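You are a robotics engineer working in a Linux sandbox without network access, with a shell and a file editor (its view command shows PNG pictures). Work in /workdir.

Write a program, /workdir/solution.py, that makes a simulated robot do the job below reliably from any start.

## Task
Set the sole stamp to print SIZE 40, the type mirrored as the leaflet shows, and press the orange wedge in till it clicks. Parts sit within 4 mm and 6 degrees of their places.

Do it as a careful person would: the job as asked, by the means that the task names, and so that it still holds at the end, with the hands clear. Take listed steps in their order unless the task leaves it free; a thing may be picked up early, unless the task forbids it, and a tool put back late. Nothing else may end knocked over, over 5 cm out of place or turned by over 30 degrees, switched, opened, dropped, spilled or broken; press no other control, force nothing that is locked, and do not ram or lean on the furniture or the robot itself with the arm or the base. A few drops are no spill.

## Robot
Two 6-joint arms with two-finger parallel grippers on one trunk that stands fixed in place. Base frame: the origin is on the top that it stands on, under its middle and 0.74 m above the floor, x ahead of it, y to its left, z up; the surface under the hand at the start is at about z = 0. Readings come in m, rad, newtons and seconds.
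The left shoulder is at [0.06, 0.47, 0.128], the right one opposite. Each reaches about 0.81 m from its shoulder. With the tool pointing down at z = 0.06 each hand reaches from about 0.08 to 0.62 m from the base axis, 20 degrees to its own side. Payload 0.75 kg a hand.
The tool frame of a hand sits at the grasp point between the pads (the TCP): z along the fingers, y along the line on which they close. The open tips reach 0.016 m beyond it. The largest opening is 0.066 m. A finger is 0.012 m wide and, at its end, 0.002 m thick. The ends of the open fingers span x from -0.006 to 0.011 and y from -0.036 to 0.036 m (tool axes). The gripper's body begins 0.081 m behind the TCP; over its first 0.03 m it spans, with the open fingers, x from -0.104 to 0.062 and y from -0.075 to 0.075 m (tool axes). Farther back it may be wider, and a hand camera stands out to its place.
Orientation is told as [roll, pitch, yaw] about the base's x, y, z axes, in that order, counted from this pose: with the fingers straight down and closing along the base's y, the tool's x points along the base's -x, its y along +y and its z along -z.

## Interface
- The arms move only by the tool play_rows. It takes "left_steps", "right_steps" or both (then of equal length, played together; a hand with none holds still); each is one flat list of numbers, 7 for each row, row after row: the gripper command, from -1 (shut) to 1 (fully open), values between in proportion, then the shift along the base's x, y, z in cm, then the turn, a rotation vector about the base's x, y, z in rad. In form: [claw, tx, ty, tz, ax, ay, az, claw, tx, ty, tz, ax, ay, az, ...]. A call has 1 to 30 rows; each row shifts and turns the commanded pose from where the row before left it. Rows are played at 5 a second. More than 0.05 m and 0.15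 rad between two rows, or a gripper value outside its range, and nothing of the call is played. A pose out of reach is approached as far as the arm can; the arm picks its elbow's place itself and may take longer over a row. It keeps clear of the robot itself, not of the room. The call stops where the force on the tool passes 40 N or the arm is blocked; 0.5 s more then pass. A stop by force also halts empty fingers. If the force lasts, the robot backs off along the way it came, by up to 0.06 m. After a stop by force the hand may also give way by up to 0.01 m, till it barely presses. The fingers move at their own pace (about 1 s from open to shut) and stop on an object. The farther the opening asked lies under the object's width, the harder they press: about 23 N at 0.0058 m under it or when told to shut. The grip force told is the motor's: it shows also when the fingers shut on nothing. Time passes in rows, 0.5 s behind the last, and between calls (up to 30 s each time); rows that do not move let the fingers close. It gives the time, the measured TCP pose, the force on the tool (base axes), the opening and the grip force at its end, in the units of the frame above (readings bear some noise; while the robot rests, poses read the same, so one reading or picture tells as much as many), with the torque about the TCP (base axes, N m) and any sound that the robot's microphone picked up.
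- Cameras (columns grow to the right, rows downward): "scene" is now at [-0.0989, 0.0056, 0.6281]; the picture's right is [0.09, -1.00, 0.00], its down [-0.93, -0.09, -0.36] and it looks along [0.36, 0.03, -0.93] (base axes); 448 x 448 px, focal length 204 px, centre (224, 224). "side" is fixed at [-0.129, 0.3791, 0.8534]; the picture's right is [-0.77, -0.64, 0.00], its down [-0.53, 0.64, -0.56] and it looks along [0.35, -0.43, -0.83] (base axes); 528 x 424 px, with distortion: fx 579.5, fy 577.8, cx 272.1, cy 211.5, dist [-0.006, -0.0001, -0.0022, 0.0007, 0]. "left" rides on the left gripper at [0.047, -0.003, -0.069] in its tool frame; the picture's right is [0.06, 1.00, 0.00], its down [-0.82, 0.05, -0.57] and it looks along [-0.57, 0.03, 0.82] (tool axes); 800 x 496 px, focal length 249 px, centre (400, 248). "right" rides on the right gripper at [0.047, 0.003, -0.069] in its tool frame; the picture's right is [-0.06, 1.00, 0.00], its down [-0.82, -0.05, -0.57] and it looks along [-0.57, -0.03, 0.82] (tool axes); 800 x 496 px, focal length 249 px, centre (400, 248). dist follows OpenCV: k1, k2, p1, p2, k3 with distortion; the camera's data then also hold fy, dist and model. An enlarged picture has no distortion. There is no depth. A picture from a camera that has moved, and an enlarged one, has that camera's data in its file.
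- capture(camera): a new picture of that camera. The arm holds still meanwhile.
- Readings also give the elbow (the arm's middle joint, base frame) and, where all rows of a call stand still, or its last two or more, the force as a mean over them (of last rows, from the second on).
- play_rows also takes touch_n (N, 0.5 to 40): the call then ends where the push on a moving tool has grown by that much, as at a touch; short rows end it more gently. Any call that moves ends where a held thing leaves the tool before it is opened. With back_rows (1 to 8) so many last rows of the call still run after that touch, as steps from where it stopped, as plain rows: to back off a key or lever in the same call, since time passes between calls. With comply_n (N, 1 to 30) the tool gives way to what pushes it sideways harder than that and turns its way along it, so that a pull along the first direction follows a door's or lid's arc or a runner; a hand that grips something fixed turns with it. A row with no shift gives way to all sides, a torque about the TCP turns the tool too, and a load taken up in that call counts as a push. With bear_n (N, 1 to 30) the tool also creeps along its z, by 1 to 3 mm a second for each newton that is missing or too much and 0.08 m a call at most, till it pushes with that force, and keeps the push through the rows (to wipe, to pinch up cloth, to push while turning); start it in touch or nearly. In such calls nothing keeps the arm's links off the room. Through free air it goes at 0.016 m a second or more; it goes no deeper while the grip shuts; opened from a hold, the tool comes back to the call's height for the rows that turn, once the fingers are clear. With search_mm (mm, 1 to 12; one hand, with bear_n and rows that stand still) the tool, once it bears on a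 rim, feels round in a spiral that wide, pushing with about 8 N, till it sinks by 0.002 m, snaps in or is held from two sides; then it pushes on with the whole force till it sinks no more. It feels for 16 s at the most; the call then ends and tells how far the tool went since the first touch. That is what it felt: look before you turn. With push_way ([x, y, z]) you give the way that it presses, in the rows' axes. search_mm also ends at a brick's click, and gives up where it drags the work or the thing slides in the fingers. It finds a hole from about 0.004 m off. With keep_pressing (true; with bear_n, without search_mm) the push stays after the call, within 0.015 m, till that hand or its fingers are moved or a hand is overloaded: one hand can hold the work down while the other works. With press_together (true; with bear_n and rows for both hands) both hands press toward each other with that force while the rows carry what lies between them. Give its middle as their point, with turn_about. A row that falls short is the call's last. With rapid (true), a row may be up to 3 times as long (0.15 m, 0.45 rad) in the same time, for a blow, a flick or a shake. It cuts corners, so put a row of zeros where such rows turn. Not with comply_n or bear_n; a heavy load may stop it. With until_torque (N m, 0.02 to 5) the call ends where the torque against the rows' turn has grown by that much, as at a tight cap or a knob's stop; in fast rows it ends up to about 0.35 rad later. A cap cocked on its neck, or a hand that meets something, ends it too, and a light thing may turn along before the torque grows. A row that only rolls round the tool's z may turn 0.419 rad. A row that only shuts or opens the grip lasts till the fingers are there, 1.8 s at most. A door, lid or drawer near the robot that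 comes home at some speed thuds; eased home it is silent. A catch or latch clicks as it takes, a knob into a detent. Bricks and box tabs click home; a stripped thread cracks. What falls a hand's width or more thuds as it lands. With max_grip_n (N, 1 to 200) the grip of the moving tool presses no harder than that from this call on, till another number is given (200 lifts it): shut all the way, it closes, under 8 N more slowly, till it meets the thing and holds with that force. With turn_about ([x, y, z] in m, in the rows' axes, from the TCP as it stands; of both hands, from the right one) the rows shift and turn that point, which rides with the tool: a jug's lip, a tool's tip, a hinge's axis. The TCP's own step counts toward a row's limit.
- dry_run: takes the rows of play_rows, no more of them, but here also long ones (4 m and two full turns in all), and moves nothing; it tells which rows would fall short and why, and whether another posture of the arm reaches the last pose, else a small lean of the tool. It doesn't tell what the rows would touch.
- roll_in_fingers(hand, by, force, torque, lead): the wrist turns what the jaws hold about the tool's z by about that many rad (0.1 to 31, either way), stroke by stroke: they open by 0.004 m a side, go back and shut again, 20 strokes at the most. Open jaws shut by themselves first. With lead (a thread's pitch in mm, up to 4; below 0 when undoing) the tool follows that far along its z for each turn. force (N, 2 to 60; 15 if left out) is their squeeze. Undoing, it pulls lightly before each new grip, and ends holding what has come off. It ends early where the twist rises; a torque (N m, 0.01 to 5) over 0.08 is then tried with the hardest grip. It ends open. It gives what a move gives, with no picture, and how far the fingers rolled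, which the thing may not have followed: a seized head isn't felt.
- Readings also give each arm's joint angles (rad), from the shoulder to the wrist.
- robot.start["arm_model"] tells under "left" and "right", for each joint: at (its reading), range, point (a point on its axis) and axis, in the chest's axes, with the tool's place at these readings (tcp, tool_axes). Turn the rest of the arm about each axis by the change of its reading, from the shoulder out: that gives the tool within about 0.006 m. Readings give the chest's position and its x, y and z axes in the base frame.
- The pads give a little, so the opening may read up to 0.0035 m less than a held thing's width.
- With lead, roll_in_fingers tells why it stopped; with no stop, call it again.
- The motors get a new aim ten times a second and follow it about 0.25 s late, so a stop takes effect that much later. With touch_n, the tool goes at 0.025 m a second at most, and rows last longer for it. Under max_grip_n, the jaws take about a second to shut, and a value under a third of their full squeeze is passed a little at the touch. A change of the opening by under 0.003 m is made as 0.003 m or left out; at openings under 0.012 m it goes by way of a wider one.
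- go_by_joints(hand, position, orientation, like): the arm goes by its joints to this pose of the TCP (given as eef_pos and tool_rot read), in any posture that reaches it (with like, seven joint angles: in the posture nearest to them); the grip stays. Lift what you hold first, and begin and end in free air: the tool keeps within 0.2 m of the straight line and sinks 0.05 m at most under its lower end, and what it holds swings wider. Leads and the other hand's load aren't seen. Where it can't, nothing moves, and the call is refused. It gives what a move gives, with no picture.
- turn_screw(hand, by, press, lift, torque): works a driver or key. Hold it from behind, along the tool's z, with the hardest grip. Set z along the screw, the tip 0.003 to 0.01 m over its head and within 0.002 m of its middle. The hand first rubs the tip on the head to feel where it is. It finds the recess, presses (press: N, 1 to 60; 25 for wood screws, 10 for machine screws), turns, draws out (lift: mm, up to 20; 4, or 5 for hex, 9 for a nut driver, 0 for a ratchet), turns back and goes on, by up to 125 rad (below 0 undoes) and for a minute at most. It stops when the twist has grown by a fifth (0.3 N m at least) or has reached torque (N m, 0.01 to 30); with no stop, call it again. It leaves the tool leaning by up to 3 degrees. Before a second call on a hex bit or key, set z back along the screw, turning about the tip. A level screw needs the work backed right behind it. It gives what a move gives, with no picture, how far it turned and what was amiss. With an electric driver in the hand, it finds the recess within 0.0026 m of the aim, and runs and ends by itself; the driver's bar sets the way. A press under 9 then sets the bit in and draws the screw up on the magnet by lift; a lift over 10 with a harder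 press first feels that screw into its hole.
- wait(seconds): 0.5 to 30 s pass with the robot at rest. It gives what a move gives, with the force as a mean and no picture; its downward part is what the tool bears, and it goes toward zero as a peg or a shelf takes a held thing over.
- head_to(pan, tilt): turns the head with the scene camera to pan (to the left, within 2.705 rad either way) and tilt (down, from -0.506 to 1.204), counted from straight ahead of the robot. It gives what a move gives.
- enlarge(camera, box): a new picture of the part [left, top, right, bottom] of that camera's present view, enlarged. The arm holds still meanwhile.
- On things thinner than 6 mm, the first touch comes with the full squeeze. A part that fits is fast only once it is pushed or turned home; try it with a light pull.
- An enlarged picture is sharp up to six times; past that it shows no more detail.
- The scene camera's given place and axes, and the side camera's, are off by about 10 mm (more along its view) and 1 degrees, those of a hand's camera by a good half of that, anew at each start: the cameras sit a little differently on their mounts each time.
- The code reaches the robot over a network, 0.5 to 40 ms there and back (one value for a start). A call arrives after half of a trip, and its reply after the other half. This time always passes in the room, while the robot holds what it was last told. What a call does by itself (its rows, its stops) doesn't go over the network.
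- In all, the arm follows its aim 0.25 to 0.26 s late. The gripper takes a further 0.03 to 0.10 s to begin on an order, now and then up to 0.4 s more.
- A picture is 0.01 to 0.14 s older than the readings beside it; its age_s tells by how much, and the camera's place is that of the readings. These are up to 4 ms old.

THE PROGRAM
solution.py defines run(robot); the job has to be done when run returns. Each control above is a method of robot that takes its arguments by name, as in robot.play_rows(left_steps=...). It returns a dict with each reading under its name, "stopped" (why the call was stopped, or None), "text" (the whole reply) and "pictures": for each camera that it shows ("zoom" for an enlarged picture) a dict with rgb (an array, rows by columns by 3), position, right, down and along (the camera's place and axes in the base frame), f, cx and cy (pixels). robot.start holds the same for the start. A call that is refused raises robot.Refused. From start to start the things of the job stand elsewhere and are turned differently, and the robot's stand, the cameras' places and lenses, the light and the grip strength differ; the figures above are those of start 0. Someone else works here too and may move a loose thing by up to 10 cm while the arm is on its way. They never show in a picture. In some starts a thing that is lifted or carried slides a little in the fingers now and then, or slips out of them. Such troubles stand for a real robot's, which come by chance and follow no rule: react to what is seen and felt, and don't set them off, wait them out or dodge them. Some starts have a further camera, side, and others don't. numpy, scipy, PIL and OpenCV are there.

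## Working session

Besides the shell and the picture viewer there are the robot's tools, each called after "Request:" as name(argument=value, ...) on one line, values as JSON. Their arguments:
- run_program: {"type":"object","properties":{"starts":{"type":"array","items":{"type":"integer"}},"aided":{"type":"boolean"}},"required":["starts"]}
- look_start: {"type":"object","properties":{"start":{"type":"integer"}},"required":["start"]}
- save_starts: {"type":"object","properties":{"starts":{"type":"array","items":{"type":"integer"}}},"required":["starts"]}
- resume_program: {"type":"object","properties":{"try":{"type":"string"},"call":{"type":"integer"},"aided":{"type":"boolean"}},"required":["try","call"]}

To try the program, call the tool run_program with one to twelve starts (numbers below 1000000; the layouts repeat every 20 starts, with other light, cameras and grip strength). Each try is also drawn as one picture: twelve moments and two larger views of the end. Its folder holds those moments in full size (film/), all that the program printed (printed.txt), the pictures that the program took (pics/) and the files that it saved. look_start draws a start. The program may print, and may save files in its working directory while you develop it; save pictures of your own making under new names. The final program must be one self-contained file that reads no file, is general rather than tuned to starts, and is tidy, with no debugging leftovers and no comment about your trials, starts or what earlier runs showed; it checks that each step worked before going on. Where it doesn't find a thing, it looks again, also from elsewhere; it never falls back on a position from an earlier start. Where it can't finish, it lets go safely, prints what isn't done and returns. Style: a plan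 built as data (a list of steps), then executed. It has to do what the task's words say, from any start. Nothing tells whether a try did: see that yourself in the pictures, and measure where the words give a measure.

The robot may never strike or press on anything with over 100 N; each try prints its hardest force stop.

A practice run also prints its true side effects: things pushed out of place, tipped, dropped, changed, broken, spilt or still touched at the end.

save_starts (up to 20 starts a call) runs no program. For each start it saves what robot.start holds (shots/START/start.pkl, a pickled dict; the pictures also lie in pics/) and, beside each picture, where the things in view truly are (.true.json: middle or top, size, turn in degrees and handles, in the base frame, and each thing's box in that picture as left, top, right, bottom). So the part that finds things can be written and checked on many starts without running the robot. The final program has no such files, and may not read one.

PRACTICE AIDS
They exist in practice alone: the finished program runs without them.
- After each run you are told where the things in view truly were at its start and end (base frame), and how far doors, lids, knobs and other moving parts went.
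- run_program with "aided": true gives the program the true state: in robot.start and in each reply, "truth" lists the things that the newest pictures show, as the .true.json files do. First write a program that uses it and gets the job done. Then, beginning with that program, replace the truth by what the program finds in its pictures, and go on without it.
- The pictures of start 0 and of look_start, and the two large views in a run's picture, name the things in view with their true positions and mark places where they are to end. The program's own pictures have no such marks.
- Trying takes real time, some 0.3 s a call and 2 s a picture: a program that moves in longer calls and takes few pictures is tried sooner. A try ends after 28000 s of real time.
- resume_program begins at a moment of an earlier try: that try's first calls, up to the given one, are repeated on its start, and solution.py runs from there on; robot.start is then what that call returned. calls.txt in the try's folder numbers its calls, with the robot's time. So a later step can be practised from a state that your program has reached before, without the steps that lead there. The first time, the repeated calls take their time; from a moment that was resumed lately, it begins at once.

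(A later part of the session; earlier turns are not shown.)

```bash
cd /workdir && cat src/a_geometry.py src/b_models.py src/c_edges.py
```

```text
import itertools
import re
from dataclasses import dataclass, replace

import cv2
import numpy as np
from scipy.optimize import least_squares, linear_sum_assignment
from scipy.spatial import ConvexHull
from scipy.spatial.transform import Rotation

MM = 0.001
DEG = np.pi / 180
X, Y, Z = np.eye(3)


# ---------------------------------------------------------------- rigid poses

def rot(vector):
    return cv2.Rodrigues(np.asarray(vector, float))[0]


def rotvec(R):
    cosine = (R[0, 0] + R[1, 1] + R[2, 2] - 1) / 2
    if cosine < -0.9:
        return Rotation.from_matrix(R[:3, :3]).as_rotvec()
    sines = np.array([R[2, 1] - R[1, 2], R[0, 2] - R[2, 0], R[1, 0] - R[0, 1]]) / 2
    return unit(sines) * np.arctan2(norm(sines), cosine)


def pose(R=None, p=(0, 0, 0)):
    T = np.eye(4)
    if R is not None:
        T[:3, :3] = R
    T[:3, 3] = p
    return T


def level_pose(x, y, z, yaw):
    return pose(rot(Z * yaw), (x, y, z))


def heading(T):
    return float(np.arctan2(T[1, 0], T[0, 0]))


def inv(T):
    return pose(T[:3, :3].T, -T[:3, :3].T @ T[:3, 3])


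def apply(T, points):
    return np.asarray(points) @ T[:3, :3].T + T[:3, 3]


def nudged(T, change):
    """T turned about its own origin by change[3:] and shifted by change[:3]."""
    return pose(rot(change[3:]) @ T[:3, :3], T[:3, 3] + change[:3])


def shifted(T, shift):
    return pose(T[:3, :3], T[:3, 3] + shift)


def difference(A, B):
    """The change for which nudged(B, change) is A."""
    return np.r_[A[:3, 3] - B[:3, 3], rotvec(A[:3, :3] @ B[:3, :3].T)]


def close_to(A, B, shift, turn):
    change = difference(A, B)
    return norm(change[:3]) < shift and norm(change[3:]) < turn


def steps_between(A, B, shift, turn):
    """Poses that lead straight from A to B in steps of less than this shift and this turn."""
    change = difference(B, A)
    count = int(max(norm(change[:3]) / shift, norm(change[3:]) / turn)) + 1
    return [nudged(A, change * (k + 1) / count) for k in range(count)]


def norm(v):
    return float(np.linalg.norm(v))


def unit(v):
    return v / np.maximum(np.linalg.norm(v, axis=-1, keepdims=True), 1e-12)


def angle(a, b):
    return float(np.arccos(np.clip(unit(a) @ unit(b), -1, 1)))


def wrap(a):
    return (a + np.pi) % (2 * np.pi) - np.pi


def turn_onto(a, b):
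    """The shortest rotation that takes direction a to direction b."""
    return rot(unit(np.cross(a, b)) * angle(a, b))


def box_corners(low, high):
    return np.array(list(itertools.product(*zip(low, high))), float)


def directions(vectors):
    """The distinct lines along which these vectors run."""
    kept = []
    for way in unit(vectors):
        if all(abs(way @ other) < 0.9999 for other in kept):
            kept.append(way)
    return np.array(kept)


class Solid:
    """A convex body: its corners, face planes and sharp edges."""

    def __init__(self, points):
        points = np.asarray(points, float)
        hull = ConvexHull(points)
        self.corners = points[hull.vertices]
        self.low, self.high = self.corners.min(axis=0), self.corners.max(axis=0)
        planes = []
        for plane in hull.equations:
            if not any(plane[:3] @ other[:3] > 0.9999 for other in planes):
                planes.append(plane)
        self.planes = np.array(planes)
        on = np.abs(self.heights(self.corners)) < 2e-5
        edges, faces = [], []
        for i, j in itertools.combinations(range(len(self.corners)), 2):
            shared = np.flatnonzero(on[i] & on[j])
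            if len(shared) == 2:
                edges.append(self.corners[[i, j]])
                faces.append(shared)
        self.edges, self.edge_faces = np.array(edges), np.array(faces)
        self.normals = directions(self.planes[:, :3])
        self.ways = directions(self.edges[:, 1] - self.edges[:, 0])

    def heights(self, points):
        return points @ self.planes[:, :3].T + self.planes[:, 3]

    def hides(self, eye, points, margin=0.0):
        """Which points the body, grown by margin, covers as seen from eye."""
        start = self.heights(eye) - margin
        slope = self.heights(points) - margin - start
        with np.errstate(divide="ignore", invalid="ignore"):
            cross = -start / slope
        enter = np.where(slope < 0, cross, -np.inf).max(axis=1)
        leave = np.where(slope >= 0, cross, np.inf).min(axis=1)
        return np.maximum(enter, 0) < np.minimum(leave, 1)


def block(low, high):
    """A box between two corners that are given in mm."""
    return Solid(box_corners(low, high) * MM)


class Placed:
    """A solid at a pose, or swept from there to a second one, that wants a margin round it."""

    def __init__(self, solid, T, margin=0.0, until=None):
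        self.corners = apply(T, solid.corners)
        self.normals, self.ways = solid.normals @ T[:3, :3].T, solid.ways @ T[:3, :3].T
        if until is not None:
            way = unit(until[:3, 3] - T[:3, 3])
            self.corners = np.vstack([self.corners, apply(until, solid.corners)])
            self.normals = np.vstack([self.normals, np.cross(self.ways, way)])
            self.ways = np.vstack([self.ways, way])
        self.margin = margin
        self.low, self.high = self.corners.min(axis=0) - margin, self.corners.max(axis=0) + margin

    def gap(self, other):
        """The widest gap along any separating axis, less both margins."""
        across = np.cross(self.ways[:, None], other.ways[None]).reshape(-1, 3)
        axes = np.vstack([self.normals, other.normals, across])
        axes = unit(axes[np.einsum("ij,ij->i", axes, axes) > 1e-4])
        mine, theirs = self.corners @ axes.T, other.corners @ axes.T
        apart = np.maximum(mine.min(axis=0) - theirs.max(axis=0), theirs.min(axis=0) - mine.max(axis=0))
        return apart.max() - self.margin - other.margin


class Obstacles:
    def __init__(self, bodies):
        self.bodies = list(bodies)
        self.low = np.array([body.low for body in self.bodies])
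        self.high = np.array([body.high for body in self.bodies])

    def clearance(self, movers, enough=12 * MM, too_little=0.0):
        """The least gap between the movers and the obstacles, exact between the two limits."""
        least = enough
        for mover in movers:
            bounds = np.maximum(self.low - mover.high, mover.low - self.high).max(axis=1)
            for k in np.argsort(bounds):
                if bounds[k] >= least or least < too_little:
                    break
                least = min(least, mover.gap(self.bodies[k]))
        return least


# ---------------------------------------------------------------- the things of the job
# A model's lines(eye) lists (start, end, outward, cue). The cue weighs the log colour channels
# to a value that falls outward across the edge; it is None where any step will do.

DARK = np.full(3, -0.5)
BRASS, ORANGE, BROWN = np.array([-0.5, 1.9, -1.4]), np.array([1.2, -1.2, 0]), np.array([0.8, 0, -0.8])


def rectangle(low, high, height, cue=None):
    """The four edges of a level rectangle."""
    (x0, y0), (x1, y1) = low, high
    corners = np.array([(x0, y0, height), (x1, y0, height), (x1, y1, height), (x0, y1, height)])
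    return [(corners[k], corners[(k + 1) % 4], way, cue) for k, way in enumerate((-Y, X, Y, -X))]


def segment_distance(points, starts, ends):
    """Distances (points, segments) in any number of dimensions."""
    way, offset = ends - starts, points[:, None] - starts
    along = np.clip(np.sum(offset * way, axis=2) / np.maximum(np.sum(way * way, axis=1), 1e-12), 0, 1)
    return np.linalg.norm(offset - along[..., None] * way, axis=2)


class Body(Solid):
    """A convex thing of one colour."""

    def __init__(self, points, cue):
        super().__init__(points)
        self.cue = cue

    def lines(self, eye):
        middles = self.edges.mean(axis=1)
        normals = self.planes[self.edge_faces, :3]
        facing = np.einsum("efc,ec->ef", normals, unit(eye - middles))
        lines = []
        for ends, middle, pair, (one, other) in zip(self.edges, middles, normals, facing):
            if one * other <= 0:
                lines.append((*ends, pair.sum(axis=0), self.cue))
            elif min(one, other) > 0.12 and pair[0] @ pair[1] < 0.9:
                lines.append((*ends, middle, None))
        return lines


class Part(Body):
    """A block about its middle: x runs along the row and z from its tapered foot to its face.

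    Sizes are in mm; strokes are the centre lines of the raised glyph, as seen from above.
    """

    STROKE = 1.2 * MM

    def __init__(self, name, width, strokes=(), two_way=False, height=26, taper=2, inset=(1.4, 1.4),
                 cue=BRASS):
        half = np.array([width, 22, height]) / 2
        foot = box_corners(-half + (*inset, 0), half * (1, 1, -1) - (*inset, 0))
        super().__init__(np.vstack([box_corners(-half + taper * Z, half), foot]) * MM, cue)
        self.name, self.two_way, self.size, self.taper = name, two_way, 2 * half * MM, taper * MM
        self.solids = [block(-half, half)]
        pieces = []
        for stroke in strokes:
            for start, end in itertools.pairwise(np.array([(x, y, half[2] + 0.5) for x, y in stroke])):
                pieces += itertools.pairwise(np.linspace(start, end, int(norm(end - start) / 4) + 2))
        self.strokes = np.array(pieces).reshape(-1, 2, 3) * MM

    def lines(self, eye):
        lines = super().lines(eye)
        sight = unit(eye - self.high * Z)
        if len(self.strokes) and sight[2] > 0.35:
            flat = self.strokes - (self.strokes @ sight)[..., None] * sight
            beside = unit(np.cross(flat[:, 1] - flat[:, 0], sight)) * self.STROKE
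            for side in (beside, -beside):
                nearest = segment_distance(flat.mean(axis=1) + side, flat[:, 0], flat[:, 1]).min(axis=1)
                free = nearest > 0.95 * self.STROKE
                lines += [(*(ends + way), way, DARK) for ends, way in zip(self.strokes[free], side[free])]
        return lines


def half_turned(points):
    """A stroke that goes on as its own image after half a turn."""
    return points + [(-x, -y) for x, y in points[::-1]]


OVAL = [(4.3 * np.sin(a), 7.9 * np.cos(a)) for a in np.linspace(0, 2 * np.pi, 15)]
PARTS = {part.name: part for part in (
    Part("0", 15, [OVAL], True),
    Part("4", 19, [[(-3.5, -8), (-3.5, 8), (6.7, -3.1), (-6.7, -3.1)]]),
    Part("E", 14, [[(-4.1, 8), (4, 8), (4, -8), (-4.1, -8)], [(-2.5, 0), (4, 0)]]),
    Part("Z", 17, [half_turned([(5.6, 8), (-5.6, 8)])], True),
    Part("I", 11, [[(0, 8), (0, -8)], [(-2, 8), (2, 8)], [(-2, -8), (2, -8)]], True),
    Part("S", 16, [half_turned([(-4.2, 5.7), (-2.5, 7.4), (0, 8), (2.6, 7.4), (4.5, 5.4), (4.6, 2.8),
                                (2.2, 0.5)])], True),
    Part("7", 12, [[(3.1, 8), (-3.1, 8), (0.8, -8)]]),
    Part("L", 13, [[(3.7, 8), (3.7, -8), (-3.7, -8)]]),
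    Part("R", 18, [[(6.2, -8), (6.2, 8), (0, 8), (-3.2, 7.2), (-5.1, 5.2), (-5.1, 2.8), (-3.2, 0.8),
                    (0, 0), (6.2, 0)], [(0, 0), (-6, -8)]]),
    Part("3", 20, [[(6.4, 5.9), (3.5, 7.5), (0, 7.9), (-3.7, 7.1), (-6, 5.1), (-6.1, 3), (-3.8, 0.8),
                    (0.7, 0), (-4, -0.9), (-6.3, -3), (-6.2, -5.2), (-3.7, -7.2), (0, -7.9),
                    (3.6, -7.5), (6.7, -5.9)]]),
    Part("spacer", 10, two_way=True, height=23, cue=None),
    Part("wedge", 16, two_way=True, height=34, taper=11, inset=(3.2, 1.2), cue=ORANGE),
)}
TYPE = ("0", "4", "spacer", "E", "Z", "I", "S")
ROW = (*TYPE, "wedge")


class Holder:
    """The origin lies in the middle of the slot's mouth; the row runs along x and reads upright to y."""

    height = 28 * MM
    slot = np.array([60.7, 11.75, 12.0]) * MM
    strip = block((-60, -29, 0), (60, -24, 0.5))
    body = Body(box_corners((-85, -32, -26), (85, 32, 0)) * MM, DARK)
    tab = block((-30, 32, -26), (30, 62, -8))
    solids = [block((-85, -32, -28), (85, -11.75, 0)), block((-85, 11.75, -28), (85, 32, 0)),
              block((-85, -12, -28), (-60.7, 12, 0)), block((60.7, -12, -28), (85, 12, 0)),
              block((-61, -12, -28), (61, 12, -12)), tab]

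    def lines(self, eye):
        lines = [line for line in self.body.lines(eye)
                 if not (eye[1] > 0 and max(line[0][2], line[1][2]) < -0.01 and min(line[0][1], line[1][1]) > 0)]
        lines += rectangle(self.strip.low[:2], self.strip.high[:2], self.strip.high[2], 0.5 * BRASS)
        for start, end, way, _ in rectangle(-self.slot[:2], self.slot[:2], 0):
            lines.append((start, end, way, DARK if unit(eye - start) @ way < -0.05 else None))
        return lines


class Board(Body):
    """The origin lies in the middle of its top."""

    height = 8 * MM

    def __init__(self):
        super().__init__(box_corners((-90, -85, -8), (90, 85, 0)) * MM, BROWN)
        self.solids = [self]


class Leaflet:
    """A sheet that leans back toward y from its foot, in the middle of which the origin lies."""

    height = 0.0
    corners = np.array([(-210, 0, 7), (210, 0, 7), (210, 149, 265), (-210, 149, 265)]) * MM
    solids = [Solid(np.vstack([corners, corners * (1, 1, 0)]))]

    def lines(self, eye):
        return [(self.corners[k - 1], self.corners[k], way, None) for k, way in enumerate((-X, -Y, X, Z))]


class Fingers:
    """The tips of both fingers at one opening, in the tool frame."""

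    def __init__(self, gap):
        self.edges = []
        for side in (1, -1):
            near, far = (np.array([x, side * (gap / 2 / MM - 0.15), 15.9]) for x in (9, -1))
            outer = near + (0, side * 1.57, 0)
            for start, end, outward in ((near, outer, (1, 0, 1)), (near, far, (0, -side, 1)),
                                        (far, far + (-10.8, side * 3, -30), (-1, -0.3 * side, 0)),
                                        (outer, outer + (4.4, side * 9.85, -22), (1, side, 1))):
                self.edges.append((start * MM, end * MM, np.array(outward, float), DARK))

    def lines(self, eye):
        return self.edges


def finger(side):
    """The lower and the upper half of a shut finger."""
    tip, middle = box_corners((-1, 0, 16), (9, 1.7, 16)), box_corners((-12, 0, -14), (15, 15, -14))
    root = np.vstack([box_corners((-31, 0, -45), (28, 29, -45)), box_corners((-24, 0, -78), (22, 29, -78))])
    return [Solid(np.vstack(halves) * (1, side, 1) * MM) for halves in ((tip, middle), (middle, root))]


def slab(outline, half_width):
    """A plate along y with this outline in (x, z); in mm."""
    return Solid(np.array([(x, y, z) for x, z in outline for y in (-half_width, half_width)]) * MM)


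def drum(x, y, radius, height):
    """An upright cylinder; in mm."""
    return Solid(np.array([(x + radius * np.cos(a), y + radius * np.sin(a), z)
                           for a in np.arange(15, 360, 30) * DEG for z in (0, height)]) * MM)


HOLDER, BOARD, LEAFLET = Holder(), Board(), Leaflet()
TABLE = block((-2000, -2000, -100), (2000, 2000, 0))
TRUNK = [drum(0, 0, 51, 48), block((-34, -34, 0), (34, 34, 65)), drum(0, 0, 33, 103),
         slab([(-20, 100), (18, 100), (-130, 650), (-260, 650)], 20)]
ARM_BASES = [drum(60, y, *size) for y in (-470, 470) for size in ((102, 82), (55, 150))]
ROBOT = Obstacles([Placed(solid, np.eye(4), 6 * MM) for solid in TRUNK]
                  + [Placed(solid, np.eye(4), 20 * MM) for solid in ARM_BASES])
FINGERS = {side: finger(side) for side in (1, -1)}
FINGERTIP = np.array([4, 0, 16]) * MM
HAND_BODY = [block((-25, -78, -102), (25, 78, -76)),
             slab([(45, -68), (63, -80), (63, -96), (20, -96), (20, -80)], 15),
             slab([(-100, -97), (-117, -120), (-75, -141), (-30, -136), (-30, -116)], 25),
             block((-42, -42, -235), (42, 42, -100))]
FOREARM = block((-35, -35, 0), (35, 35, 300))


# ---------------------------------------------------------------- fitting models to pictures

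def camera_pose(picture):
    axes = np.column_stack([picture["right"], picture["down"], picture["along"]])
    return pose(Rotation.from_matrix(axes).as_matrix(), picture["position"])


class Shot:
    """A picture with its pinhole camera, and the bodies that may cover parts of it."""

    def __init__(self, picture, camera=None, covers=()):
        self.camera = camera_pose(picture) if camera is None else camera
        self.covers = list(covers)
        self.f = float(picture["f"])
        self.centre = np.array([picture["cx"], picture["cy"]], float) - 0.5
        self.rgb = cv2.GaussianBlur(np.asarray(picture["rgb"], np.float32), (0, 0), 0.7)
        self.log = np.log(self.rgb + 8)
        self.size = np.array(self.rgb.shape[1::-1])

    @property
    def eye(self):
        return self.camera[:3, 3]

    def project(self, points):
        local = (np.asarray(points) - self.eye) @ self.camera[:3, :3]
        return local[..., :2] / np.maximum(local[..., 2:], 1e-3) * self.f + self.centre

    def rays(self, pixels):
        flat = (np.asarray(pixels, float) - self.centre) / self.f
        return np.concatenate([flat, np.ones_like(flat[..., :1])], axis=-1) @ self.camera[:3, :3].T

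    def on_level(self, pixels, height):
        rays = self.rays(pixels)
        return self.eye + rays * (height - self.eye[2]) / np.minimum(rays[..., 2:], -1e-3)

    def scale_at(self, point):
        """Pixels to a metre at that point."""
        return self.f / max((point - self.eye) @ self.camera[:3, 2], 1e-3)

    def inside(self, pixels, border=3):
        return np.all((pixels > border) & (pixels < self.size - 1 - border), axis=-1)

    def silhouette(self, solids, T, grow=0.0):
        """The mask of what these solids cover, grown by so many metres."""
        mask = np.zeros(self.size[::-1], np.uint8)
        width = int(2 * grow * self.scale_at(T[:3, 3]) + 0.5)
        for solid in solids:
            pixels = np.clip(self.project(apply(T, solid.corners)), -1e4, 1e4)
            hull = cv2.convexHull(np.round(16 * pixels).astype(np.int32))
            cv2.fillConvexPoly(mask, hull, 1, shift=4)
            if width:
                cv2.polylines(mask, [hull], True, 1, min(width, 200), shift=4)
        return mask > 0

    def shows(self, points, others=()):
        seen = self.inside(self.project(points))
        for solid, T, margin in self.covers + list(others):
            back = inv(T)
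            seen &= ~solid.hides(apply(back, self.eye), apply(back, points), margin)
        return seen


def enlarged(robot, name, lens, camera, point, zoom, covers=()):
    """An enlarged shot round a point; lens is any whole picture of that camera."""
    local = apply(inv(camera), point)
    size = np.array(np.shape(lens["rgb"])[1::-1])
    half = size / (2 * zoom)
    middle = np.clip(local[:2] / local[2] * lens["f"] + (lens["cx"], lens["cy"]), half, size - half)
    reply = robot.enlarge(camera=name, box=[float(v) for v in (*(middle - half), *(middle + half))])
    return Shot(reply["pictures"]["zoom"], camera, covers)


def sample(image, pixels):
    """Values of an image at a two-dimensional array of pixels."""
    return cv2.remap(image, pixels.astype(np.float32), None, cv2.INTER_LINEAR,
                     borderMode=cv2.BORDER_REPLICATE)


class Outline:
    """Points along those edges of a model that a shot shows."""

    def __init__(self, shot, model, T, others=(), count=260):
        lines = model.lines(apply(inv(T), shot.eye))
        ends = np.array([line[:2] for line in lines])
        lengths = np.linalg.norm(np.diff(shot.project(apply(T, ends)), axis=1)[:, 0], axis=1)
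        lengths = np.minimum(lengths, 900)
        numbers = np.maximum((lengths / max(lengths.sum() / count, 2.0)).astype(int), lengths > 5)
        line = np.repeat(np.arange(len(lines)), numbers)
        along = np.concatenate([(np.arange(n) + 1) / (n + 1) for n in numbers])
        points = ends[line, 0] + (ends[line, 1] - ends[line, 0]) * along[:, None]
        self.expected = len(points)
        keep = shot.shows(apply(T, points), others) if len(points) else np.zeros(0, bool)
        self.line, self.points = line[keep], points[keep]
        self.tangents = unit(ends[:, 1] - ends[:, 0])[self.line]
        self.outward = np.array([item[2] for item in lines], float)[self.line]
        self.cues = np.array([(0, 0, 0) if item[3] is None else item[3] for item in lines],
                             np.float32)[self.line]
        self.shot = shot

    def pixels(self, T):
        """The points in the picture, and the outward normals of their edges."""
        def place(points):
            return self.shot.project(apply(T, points))
        at = place(self.points)
        way = unit(place(self.points + 1e-4 * self.tangents) - at)
        normals = np.column_stack([-way[:, 1], way[:, 0]])
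        flip = np.sum(normals * (place(self.points + 1e-4 * self.outward) - at), axis=1) < 0
        return at, np.where(flip[:, None], -normals, normals)

    def strength(self, steps):
        """From 0 to 1: how well colour steps (points, any, 3) agree with the cues."""
        cued = -np.einsum("nsc,nc->ns", steps, self.cues)
        value = np.where(self.cues.any(axis=1)[:, None], cued, np.linalg.norm(steps, axis=2))
        return np.maximum(value, 0) / (np.maximum(value, 0) + 0.12)

    def trace(self, T, reach):
        """Where each point's edge lies in the picture, within reach pixels of the model's."""
        at, normals = self.pixels(T)
        offsets = np.arange(-int(reach) - 3, int(reach) + 4, dtype=float)
        grid = at[:, None] + normals[:, None] * offsets[None, :, None]
        sideways = np.column_stack([normals[:, 1], -normals[:, 0]])[:, None]
        spread = 2.0 if np.ptp(at, axis=0).max() > 90 else 1.0
        profile = sum(sample(self.shot.rgb, grid + k * spread * sideways) for k in (-1, 0, 1)) / 3
        slope = profile[:, 2:] - profile[:, :-2]
        logs = np.log(profile + 8)
        strength = self.strength(logs[:, 2:] - logs[:, :-2])
        sharp = np.linalg.norm(slope, axis=2)
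        peak = (sharp[:, 1:-1] >= sharp[:, 2:]) & (sharp[:, 1:-1] > sharp[:, :-2])
        strength = np.maximum.reduce([strength[:, 1:-1], strength[:, 2:], strength[:, :-2]]) * peak
        offsets = offsets[2:-2]
        best = np.argmax(strength ** 2 * np.exp(-(offsets / reach) ** 2), axis=1)
        rows = np.arange(len(at))
        before, top, after = (sharp[rows, best + k] for k in range(3))
        fine = np.clip(0.5 * (before - after) / np.minimum(before - 2 * top + after, -1e-6), -1, 1)
        return at + normals * (offsets[best] + fine)[:, None], normals, strength[rows, best]


@dataclass
class Fit:
    T: np.ndarray
    support: float = 0.0
    seen: float = 0.0
    stretch: float = 1.0
    covariance: np.ndarray = None


def stiffness(shift, turn):
    """The weights of a prior with these spreads (each one value or three, in base axes)."""
    return np.diag(1 / np.r_[np.broadcast_to(shift, 3), np.broadcast_to(turn, 3)])


def stretched(T, factor):
    return T @ np.diag([factor, 1, 1, 1])


def refine(shot, model, T, prior, reaches=(6, 4, 3, 2, 2), others=(), stretchy=False, anchor=None):
    """Move a model from T on, held to anchor by the prior, till its edges lie on the picture's."""
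    anchor = T if anchor is None else anchor
    factor = 1.0
    hold = np.zeros((7, 7))
    hold[:6, :6], hold[6, 6] = prior.T @ prior, 1 / (0.25 if stretchy else 1e-5) ** 2
    for reach in reaches:
        outline = Outline(shot, model, T, others)
        if len(outline.points) < 12:
            return Fit(T)
        targets, normals, strength = outline.trace(stretched(T, factor), reach)
        trust = np.clip((strength - 0.2) / 0.4, 0, 1) / np.sqrt(np.bincount(outline.line)[outline.line])
        for _ in range(3):
            points = apply(stretched(T, factor), outline.points)
            local = (points - shot.eye) @ shot.camera[:3, :3]
            miss = np.sum((shot.project(points) - targets) * normals, axis=1)
            inward = -np.sum(normals * local[:, :2], axis=1) / local[:, 2]
            pull = np.column_stack([normals, inward]) * shot.f / local[:, 2:] @ shot.camera[:3, :3].T
            J = np.column_stack([pull, np.cross(points - T[:3, 3], pull),
                                 pull @ T[:3, 0] * outline.points[:, 0]])
            weight = trust / (1 + (miss / (0.3 * reach)) ** 2) ** 2 / 0.5 ** 2
            normal = J.T @ (J * weight[:, None]) + hold
            away = np.r_[difference(T, anchor), factor - 1]
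            step = -np.linalg.solve(normal, J.T @ (weight * miss) + hold @ away)
            T, factor = nudged(T, step[:6]), factor + step[6]
    miss = np.sum((outline.pixels(stretched(T, factor))[0] - targets) * normals, axis=1)
    tolerance = max(0.7, 0.12 * MM * shot.scale_at(T[:3, 3]))
    found = np.clip((strength - 0.15) / 0.25, 0, 1) * np.exp(-0.5 * (miss / tolerance) ** 2)
    return Fit(T, float(found.mean()), len(found) / outline.expected, factor, np.linalg.inv(normal)[:6, :6])


def sweep(shot, model, T, radius, turn, zoom, others=(), keep=3):
    """The poses near T, up to radius aside, at which a model's edges meet most colour steps."""
    outline = Outline(shot, model, T, others, count=130)
    if len(outline.points) < 12:
        return []
    at, normals = outline.pixels(T)
    span = radius * shot.scale_at(T[:3, 3])
    extent = np.ptp(at, axis=0).max() / 2
    cell = max(1.5, span / 16, extent / 70)
    blurred = cv2.GaussianBlur(shot.log, (0, 0), 0.6 * cell)
    ticks = np.arange(-np.ceil(span / cell), np.ceil(span / cell) + 1) * cell
    shifts = np.stack(np.meshgrid(ticks, ticks), axis=-1).reshape(-1, 2)
    middle = apply(T, outline.points.mean(axis=0))
    sight = middle - shot.eye

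    def steps_of(limit):
        n = min(int(limit * extent / (2 * cell) + 0.5), 2)
        return np.linspace(-limit, limit, 2 * n + 1) if n else [0.0]

    found = []
    for spin, farther in itertools.product(steps_of(turn), steps_of(zoom)):
        moved = pose(rot(unit(sight) * spin), middle + sight * farther) @ pose(p=-middle) @ T
        at, normals = outline.pixels(moved)
        grid = at[:, None] + shifts[None]
        step = cell * normals[:, None]
        strength = outline.strength(sample(blurred, grid + step) - sample(blurred, grid - step))
        score = (strength ** 2).mean(axis=0).reshape(len(ticks), -1).astype(np.float32)
        peaks = np.flatnonzero(score == cv2.dilate(score, np.ones((3, 3))))
        found += [(score.flat[k], shifts[k], moved) for k in peaks]
    chosen = []
    for _, shift, moved in sorted(found, key=lambda item: -item[0]):
        if all(norm(shift - other) > 2.5 * cell for other, _ in chosen):
            chosen.append((shift, moved))
            if len(chosen) == keep:
                break
    centre = shot.project(middle)
    return [(pose(turn_onto(sight, shot.rays(centre + shift)), shot.eye) @ pose(p=-shot.eye) @ moved, cell)
            for shift, moved in chosen]


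def locate(shot, model, T, prior, radius, turn=3 * DEG, zoom=0.04, others=(), keep=3):
    """The best fit of a model that is expected within radius of T."""
    best = Fit(T)
    for start, cell in sweep(shot, model, T, radius, turn, zoom, others, keep):
        wide = max(3.0 * cell, 5)
        fit = refine(shot, model, start, prior, (wide, wide, 0.6 * wide, 0.3 * wide + 1.5, 2.5, 2),
                     others, anchor=T)
        if fit.support > best.support:
            best = fit
        if best.support > 0.8:
            break
    return best
```

```bash
cd /workdir && cat src/d_arm.py src/e_landmarks.py
```

```text
# ---------------------------------------------------------------- the arms

class Trouble(Exception):
    """Something did not go as expected; the step that meets it looks again and tries anew."""


def turn(axis, a):
    """A rotation about the y (1) or z (2) axis."""
    c, s = np.cos(a), np.sin(a)
    return np.array([[c, 0, s], [0, 1, 0], [-s, 0, c]] if axis == 1 else [[c, -s, 0], [s, c, 0], [0, 0, 1]])


FINGERS_DOWN = np.diag([-1.0, 1.0, -1.0])


class Linkage:
    """The geometry of one arm, with the errors of its joint readings and of its camera's mount.

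    The joints are: base, shoulder, elbow, forearm roll, wrist pitch, tool roll.
    """

    UPPER_ARM, FOREARM, HAND = np.array([0.05955, 0, 0.3]), 0.3, 0.1997
    LOW = np.array([-2.9, -1.7, 0.55, -2.2, 0.25, -3.0])
    HIGH = np.array([2.9, 1.17, 2.9, 2.2, 2.14, 3.0])
    ERROR_SPREAD = np.r_[0.012, 0.012, 0.012, 0.04, 0.04, 0.04, 0.012, 0.012, [0.006] * 3, [0.012] * 3]

    def __init__(self, shoulder):
        self.shoulder = shoulder
        self.errors = np.zeros(len(self.ERROR_SPREAD))
        self.nominal_mount = np.eye(4)

    def frames(self, q):
        """The poses of the forearm, from the elbow on, and of the tool."""
        upper = turn(2, q[0]) @ turn(1, q[1])
        fore = upper @ turn(1, q[2])
        hand = fore @ turn(2, q[3]) @ turn(1, q[4]) @ turn(2, q[5])
        elbow = self.shoulder + upper @ self.UPPER_ARM
        return pose(fore, elbow), pose(hand, elbow + fore[:, 2] * self.FOREARM + hand[:, 2] * self.HAND)

    def nominal_joints(self, T):
        wrist = T[:3, 3] - T[:3, 2] * self.HAND - self.shoulder
        length, crank = norm(self.UPPER_ARM), np.arctan2(self.UPPER_ARM[0], self.UPPER_ARM[2])
        cosine = (wrist @ wrist - length ** 2 - self.FOREARM ** 2) / (2 * length * self.FOREARM)
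        bend = np.arccos(np.clip(cosine, -1, 1))
        base = np.arctan2(wrist[1], wrist[0])
        lift = (np.arctan2(np.hypot(*wrist[:2]), wrist[2]) - crank
                - np.arctan2(self.FOREARM * np.sin(bend), length + self.FOREARM * np.cos(bend)))
        M = (turn(2, base) @ turn(1, lift + bend + crank)).T @ T[:3, :3]
        return np.array([base, lift, bend + crank, np.arctan2(M[1, 2], M[0, 2]),
                         np.arccos(np.clip(M[2, 2], -1, 1)), np.arctan2(M[2, 1], -M[2, 0])])

    def levers(self, q):
        """How far out the weight hangs from the shoulder and from the elbow."""
        fore = self.FOREARM * np.sin(q[1] + q[2])
        return np.array([1.23 * (turn(1, q[1]) @ self.UPPER_ARM)[0] + fore, fore])

    def misreading(self, q, errors):
        return errors[:6] + np.r_[0, errors[6:8] * self.levers(q), 0, 0, 0]

    def tool(self, q, errors=None):
        """Where the tool truly is when the joints read q."""
        return self.frames(q + self.misreading(q, self.errors if errors is None else errors))[1]

    def camera(self, q, errors):
        return self.tool(q, errors) @ nudged(self.nominal_mount, errors[8:])

    def joints(self, T, spare=0.0):
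        """The readings at which the tool truly is at T, or None if that is not within reach."""
        q = self.nominal_joints(T)
        q = q - self.misreading(q, self.errors)
        return q if np.all(q > self.LOW + spare) and np.all(q < self.HIGH - spare) else None

    def line(self, start, goal, step):
        """The joint readings, row by row, of a straight move of the tool, or None if that is out of reach."""
        path = [self.joints(T, -0.04) for T in steps_between(start, goal, step, 0.06)]
        return None if any(q is None for q in path) else path

    def swing(self, start, goal):
        """The joint readings, row by row, of an eased move straight through joint space."""
        for count in itertools.count(int(np.abs(goal - start).max() / 0.11) + 2):
            ease = np.linspace(0, 1, count + 1)
            ease -= 0.1 * np.sin(2 * np.pi * ease)
            path = [start + (goal - start) * share for share in ease]
            if all(close_to(a, b, 0.03, 0.11) for a, b in itertools.pairwise(map(self.tool, path))):
                return path[1:]


def finger_solids(T, gap):
    return [(solid, shifted(T, T[:3, 1] * side * gap / 2)) for side in FINGERS for solid in FINGERS[side]]


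class Arm(Linkage):
    """Moves one arm, leading each joint's aim by its sag and its friction, and takes its pictures."""

    WIDEST = 66 * MM
    SLACK = np.array([4.7, 11.0, 8.0, 1.5, 3.0, 6.5]) * 1e-3
    STILL = np.array([0.8, 1.2, 1.2, 2.5, 2.5, 3.0]) * 1e-3
    SCATTER = np.array([1.2, 2.5, 3.0, 2.0, 5.0, 2.0]) * 1e-3
    STIFFNESS = np.array([50, 230, 200, 12, 37, 12])

    def __init__(self, robot, side):
        start = robot.start
        super().__init__(np.array(start["chest position"]) + start["arm_model"][side]["point"][1])
        self.robot, self.side = robot, side
        self.home = pose(FINGERS_DOWN, self.shoulder * (1, 0.9, 0) + (0.16, 0, 0.28))
        self.read(start)
        self.lens = start["pictures"][side]
        self.nominal_mount = inv(self.frames(self.q)[1]) @ camera_pose(self.lens)
        self.opening, self.held_width, self.clicks, self.caution = self.WIDEST, None, 0, 0.0
        self.aim, self.aim_known = self.frames(self.q - self.sag(self.q))[1], True
        self.lag = np.column_stack([np.zeros(6), self.SLACK])
        self.lag_variance = np.array([np.diag([0.01, 0.3 * slack]) ** 2 for slack in self.SLACK])

    def read(self, reply):
        R = Rotation.from_euler("xyz", reply[self.side + "_tool_rot"]).as_matrix() @ FINGERS_DOWN
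        self.q = self.nominal_joints(pose(R, reply[self.side + "_eef_pos"]))
        self.gap, self.force = reply[self.side + "_finger_gap"], reply[self.side + "_ft_force"]
        self.reply = reply

    @property
    def T(self):
        return self.tool(self.q)

    def sag(self, q):
        return np.r_[0, (0.043, 0.022) * self.levers(q), 0, 0, 0]

    def play(self, aims):
        """Command these tool poses, one to a row."""
        aims = [T for ends in itertools.pairwise([self.aim, *aims]) for T in steps_between(*ends, 0.048, 0.145)]
        for first in range(0, len(aims), 30):
            rows, batch = [], aims[first:first + 30]
            for before, after in itertools.pairwise([self.aim, *batch]):
                step = difference(after, before)
                rows += [2 * self.opening / self.WIDEST - 1, *(100 * step[:3]), *step[3:]]
            self.read(self.robot.play_rows(**{self.side + "_steps": [float(v) for v in rows]}))
            self.aim = batch[-1]
            self.clicks += bool(re.search("heard:.*(snap|click)", self.reply["text"]))
            if self.reply["stopped"]:
                self.aim, self.aim_known = self.frames(self.q)[1], False
                raise Trouble(f"the {self.side} arm stopped: {self.reply['stopped']}")
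            if self.held_width and not -4.5 * MM < self.gap - self.held_width < 2 * MM:
                raise Trouble(f"the {self.side} fingers do not hold their load as they should")
            if f"{self.side} hand out of reach" in self.reply["text"]:
                self.caution = min(self.caution + 4 * MM, 10 * MM)
                raise Trouble(f"the {self.side} arm fell short of its aim")

    def push(self, force):
        """Press the fingertips down so much harder; each joint gets its share, so that they do not swerve."""
        tips = [apply(self.tool(self.q + 1e-4 * change), FINGERTIP)[2] for change in np.eye(6)]
        lead = force * (apply(self.T, FINGERTIP)[2] - tips) / 1e-4 / self.STIFFNESS
        aim = self.nominal_joints(self.aim)
        self.play([self.frames(aim + share * lead)[1] for share in (0.35, 0.7, 1, 1, 1)])

    def back_off(self, height):
        """Draw the fingertips up to a height; this shows the commanded pose again after a stop."""
        start = self.q
        height = max(height, apply(self.T, FINGERTIP)[2] + 15 * MM)
        for _ in range(3):
            rise = height - apply(self.T, FINGERTIP)[2]
            if rise > 3 * MM:
                self.play([shifted(self.aim, step * Z) for step in np.arange(8 * MM, rise + 20 * MM, 8 * MM)])
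        sense = np.sign(self.q - start) * (np.abs(self.q - start) > 2 * self.STILL)
        self.aim = self.frames(self.q - self.sag(self.q) + self.lag[:, 0] + self.lag[:, 1] * sense)[1]
        self.aim_known = True
        self.lag_variance[:, 0, 0] += 0.005 ** 2

    def follow(self, path, free=True):
        """Go through these joint readings; in free air, learn from the end how the joints lag."""
        start, reached, sense, aims = self.q, self.q, np.zeros(6), []
        for q in path:
            moves = np.abs(q - reached) > np.where(sense * (q - reached) > 0, 0, self.STILL)
            sense = np.where(moves, np.sign(q - reached), sense)
            reached = np.where(moves, q, reached)
            aims.append(reached - self.sag(q) + self.lag[:, 0] + self.lag[:, 1] * sense)
        self.play([self.frames(aim)[1] for aim in aims])
        if free:
            self.learn(aims[-1] + self.sag(self.q) - self.q, sense, self.q - start)

    def learn(self, lags, sense, moved):
        """A Kalman step for each joint: it lags by a bias plus its slack in the way that it went."""
        self.lag_variance[:, 0, 0] += (0.012 * min(norm(moved), 1)) ** 2 + 0.0005 ** 2
        for j, (lag, P) in enumerate(zip(self.lag, self.lag_variance)):
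            H = np.array([1, sense[j]])
            surprise = np.clip(lags[j] - H @ lag, -0.025, 0.025)
            if sense[j] and (moved[j] * sense[j] > 2 * self.STILL[j] or surprise * sense[j] > 0):
                gain = P @ H / (H @ P @ H + self.SCATTER[j] ** 2)
                lag += gain * surprise
                P -= np.outer(gain, H @ P)
        self.lag[:, 1] = np.clip(self.lag[:, 1], 0.3 * self.SLACK, 2.2 * self.SLACK)

    def glide(self, goal, step=6 * MM, free=True):
        """Move the tool along a straight line."""
        path = self.line(self.T, goal, step)
        if path is None:
            raise Trouble(f"the {self.side} arm cannot reach along its way")
        self.follow(path + path[-1:], free)

    def settle(self, goal, sideways=1 * MM, upward=1.5 * MM, tries=3):
        """Glide to a pose, and again while the tool is farther from it than this."""
        for _ in range(tries):
            miss = self.miss(goal)
            if norm(miss[:2]) < sideways and abs(miss[2]) < upward and norm(miss[3:]) < 1.5 * DEG:
                break
            self.glide(goal)

    def miss(self, goal):
        return difference(self.T @ pose(p=FINGERTIP), goal @ pose(p=FINGERTIP))

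    def open_to(self, opening, held_width=None):
        """Move the fingers; with held_width, every move from here on checks that they hold something so wide."""
        self.opening, self.held_width = min(opening, self.WIDEST), held_width
        self.play([self.aim] * 2)

    def look(self, point, zoom):
        """A picture of the hand's camera, enlarged round a point, with the fingers as its covers."""
        covers = [(solid, T, 0.7 * MM) for solid, T in finger_solids(self.T, self.gap)]
        return enlarged(self.robot, self.side, self.lens, self.camera(self.q, self.errors), point, zoom, covers)


class Head:
    """The scene camera, turned to the work, with the errors of its given pose."""

    ERROR_SPREAD = np.r_[[0.012] * 3, [1 * DEG] * 3]
    q = None

    def __init__(self, robot, pan, tilt):
        self.robot = robot
        robot.head_to(pan=pan, tilt=tilt)
        self.lens = robot.capture(camera="scene")["pictures"]["scene"]
        self.errors = np.zeros(6)

    def camera(self, q, errors):
        return nudged(camera_pose(self.lens), errors)

    def look(self, point, half_angle):
        zoom = np.clip(np.shape(self.lens["rgb"])[0] / (2 * half_angle * self.lens["f"]), 1, 6)
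        return enlarged(self.robot, "scene", self.lens, self.camera(None, self.errors), point, zoom)


# ---------------------------------------------------------------- colours and landmarks

def hues(shot):
    """Masks of what is brass, orange, brown and dark grey in a shot."""
    level = shot.log.mean(axis=2)
    pale = (np.ptp(shot.log, axis=2) < 0.3) & (level > np.percentile(level, 60))
    white = np.median(shot.log[pale], axis=0) if pale.mean() > 0.02 else np.full(3, level.max())
    red, green, blue = cv2.GaussianBlur(shot.log - white, (0, 0), 0.7).transpose(2, 0, 1)
    orange = red - green > 0.46
    brass = ~orange & (green - blue > 0.22 + 0.8 * (red - green))
    brown = ~orange & ~brass & (red - blue > 0.27)
    table_level = max(0, np.median(green[brown]) + 0.8) if brown.mean() > 0.3 else 0
    grey = (red - blue < 0.2) & (green < table_level - 0.36)
    return {"brass": brass, "orange": orange, "brown": brown, "grey": grey}


def morph(mask, operation, width):
    size = 2 * int(width / 2) + 1
    kernel = cv2.getStructuringElement(cv2.MORPH_ELLIPSE, (size, size))
    return cv2.morphologyEx(mask.astype(np.uint8), operation, kernel) > 0


def slabs(shot, mask, height, size):
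    """Level poses, turned every way that fits, at which a rectangle of this size stands out in a mask."""
    cell = 4 * MM
    places = np.moveaxis(np.mgrid[0.06:0.62:cell, -0.6:0.6:cell, 0:1][..., 0], 0, -1) + height * Z
    pixels = shot.project(places)
    plan = sample(mask.astype(np.float32), pixels) * shot.inside(pixels)
    ticks = np.moveaxis(np.mgrid[-36:37, -36:37], 0, -1) * cell
    yaws, scores = np.arange(0, 180, 4) * DEG, []
    for yaw in yaws:
        outside = (np.abs(ticks @ rot(Z * yaw)[:2, :2]) - np.array(size) / 2).max(axis=2)
        inner, rim = outside < 0, np.abs(outside - 12 * MM) < 8 * MM
        scores.append(cv2.filter2D(plan, -1, inner / inner.sum() - rim / rim.sum()))
    best, turns = np.max(scores, axis=0), yaws[np.argmax(scores, axis=0)]
    while best.max() > 0.5:
        at = np.unravel_index(best.argmax(), best.shape)
        best[np.linalg.norm(places - places[at], axis=2) < 0.14] = 0
        for quarter in range(0, 4, 1 if np.ptp(size) < 0.04 else 2):
            yield level_pose(*places[at], turns[at] + quarter * 90 * DEG)


LEVEL_PRIOR = stiffness((0.03, 0.03, 0.015), (1.5 * DEG, 1.5 * DEG, 10 * DEG))


def find_slabs(shot, model, mask, size):
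    """The fits of a holder or a board in a shot, best first."""
    fits = [locate(shot, model, T, LEVEL_PRIOR, 0.025, 8 * DEG)
            for T in slabs(shot, mask, model.height, size)]
    kept = []
    for fit in sorted(fits, key=lambda fit: -fit.support):
        apart = all(norm(fit.T[:2, 3] - other.T[:2, 3]) > 0.05 for other in kept)
        if fit.support > 0.5 and fit.seen > 0.7 and apart:
            kept.append(fit)
    return kept


def find_leaflet(shot):
    """The leaflet's fit, from a search of the table's far half for its outline."""
    blurred = cv2.GaussianBlur(shot.log.mean(axis=2), (0, 0), 2)
    slope = np.dstack([cv2.Sobel(blurred, cv2.CV_32F, *order) / 8 for order in ((1, 0), (0, 1))])
    places = np.mgrid[0.2:0.65:0.008, -0.3:0.3:0.008, 0:1].reshape(3, -1).T
    outline = Outline(shot, LEAFLET, level_pose(0.4, 0, 0, -90 * DEG), count=60)
    starts = []
    for yaw in np.arange(-125, -54, 2.5) * DEG:
        normals = outline.pixels(level_pose(0.4, 0, 0, yaw))[1]
        points = outline.points @ rot(Z * yaw).T
        steps = np.abs(np.einsum("psc,sc->ps", sample(slope, shot.project(places[:, None] + points)), normals))
        scores = (steps / (steps + 0.03)).mean(axis=1)
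        starts.append((scores.max(), level_pose(*places[scores.argmax()], yaw)))
    fits = [refine(shot, LEAFLET, T, LEVEL_PRIOR, (8, 6, 4, 3, 2))
            for _, T in sorted(starts, key=lambda start: -start[0])[:4]]
    return max(fits, key=lambda fit: fit.support)
```

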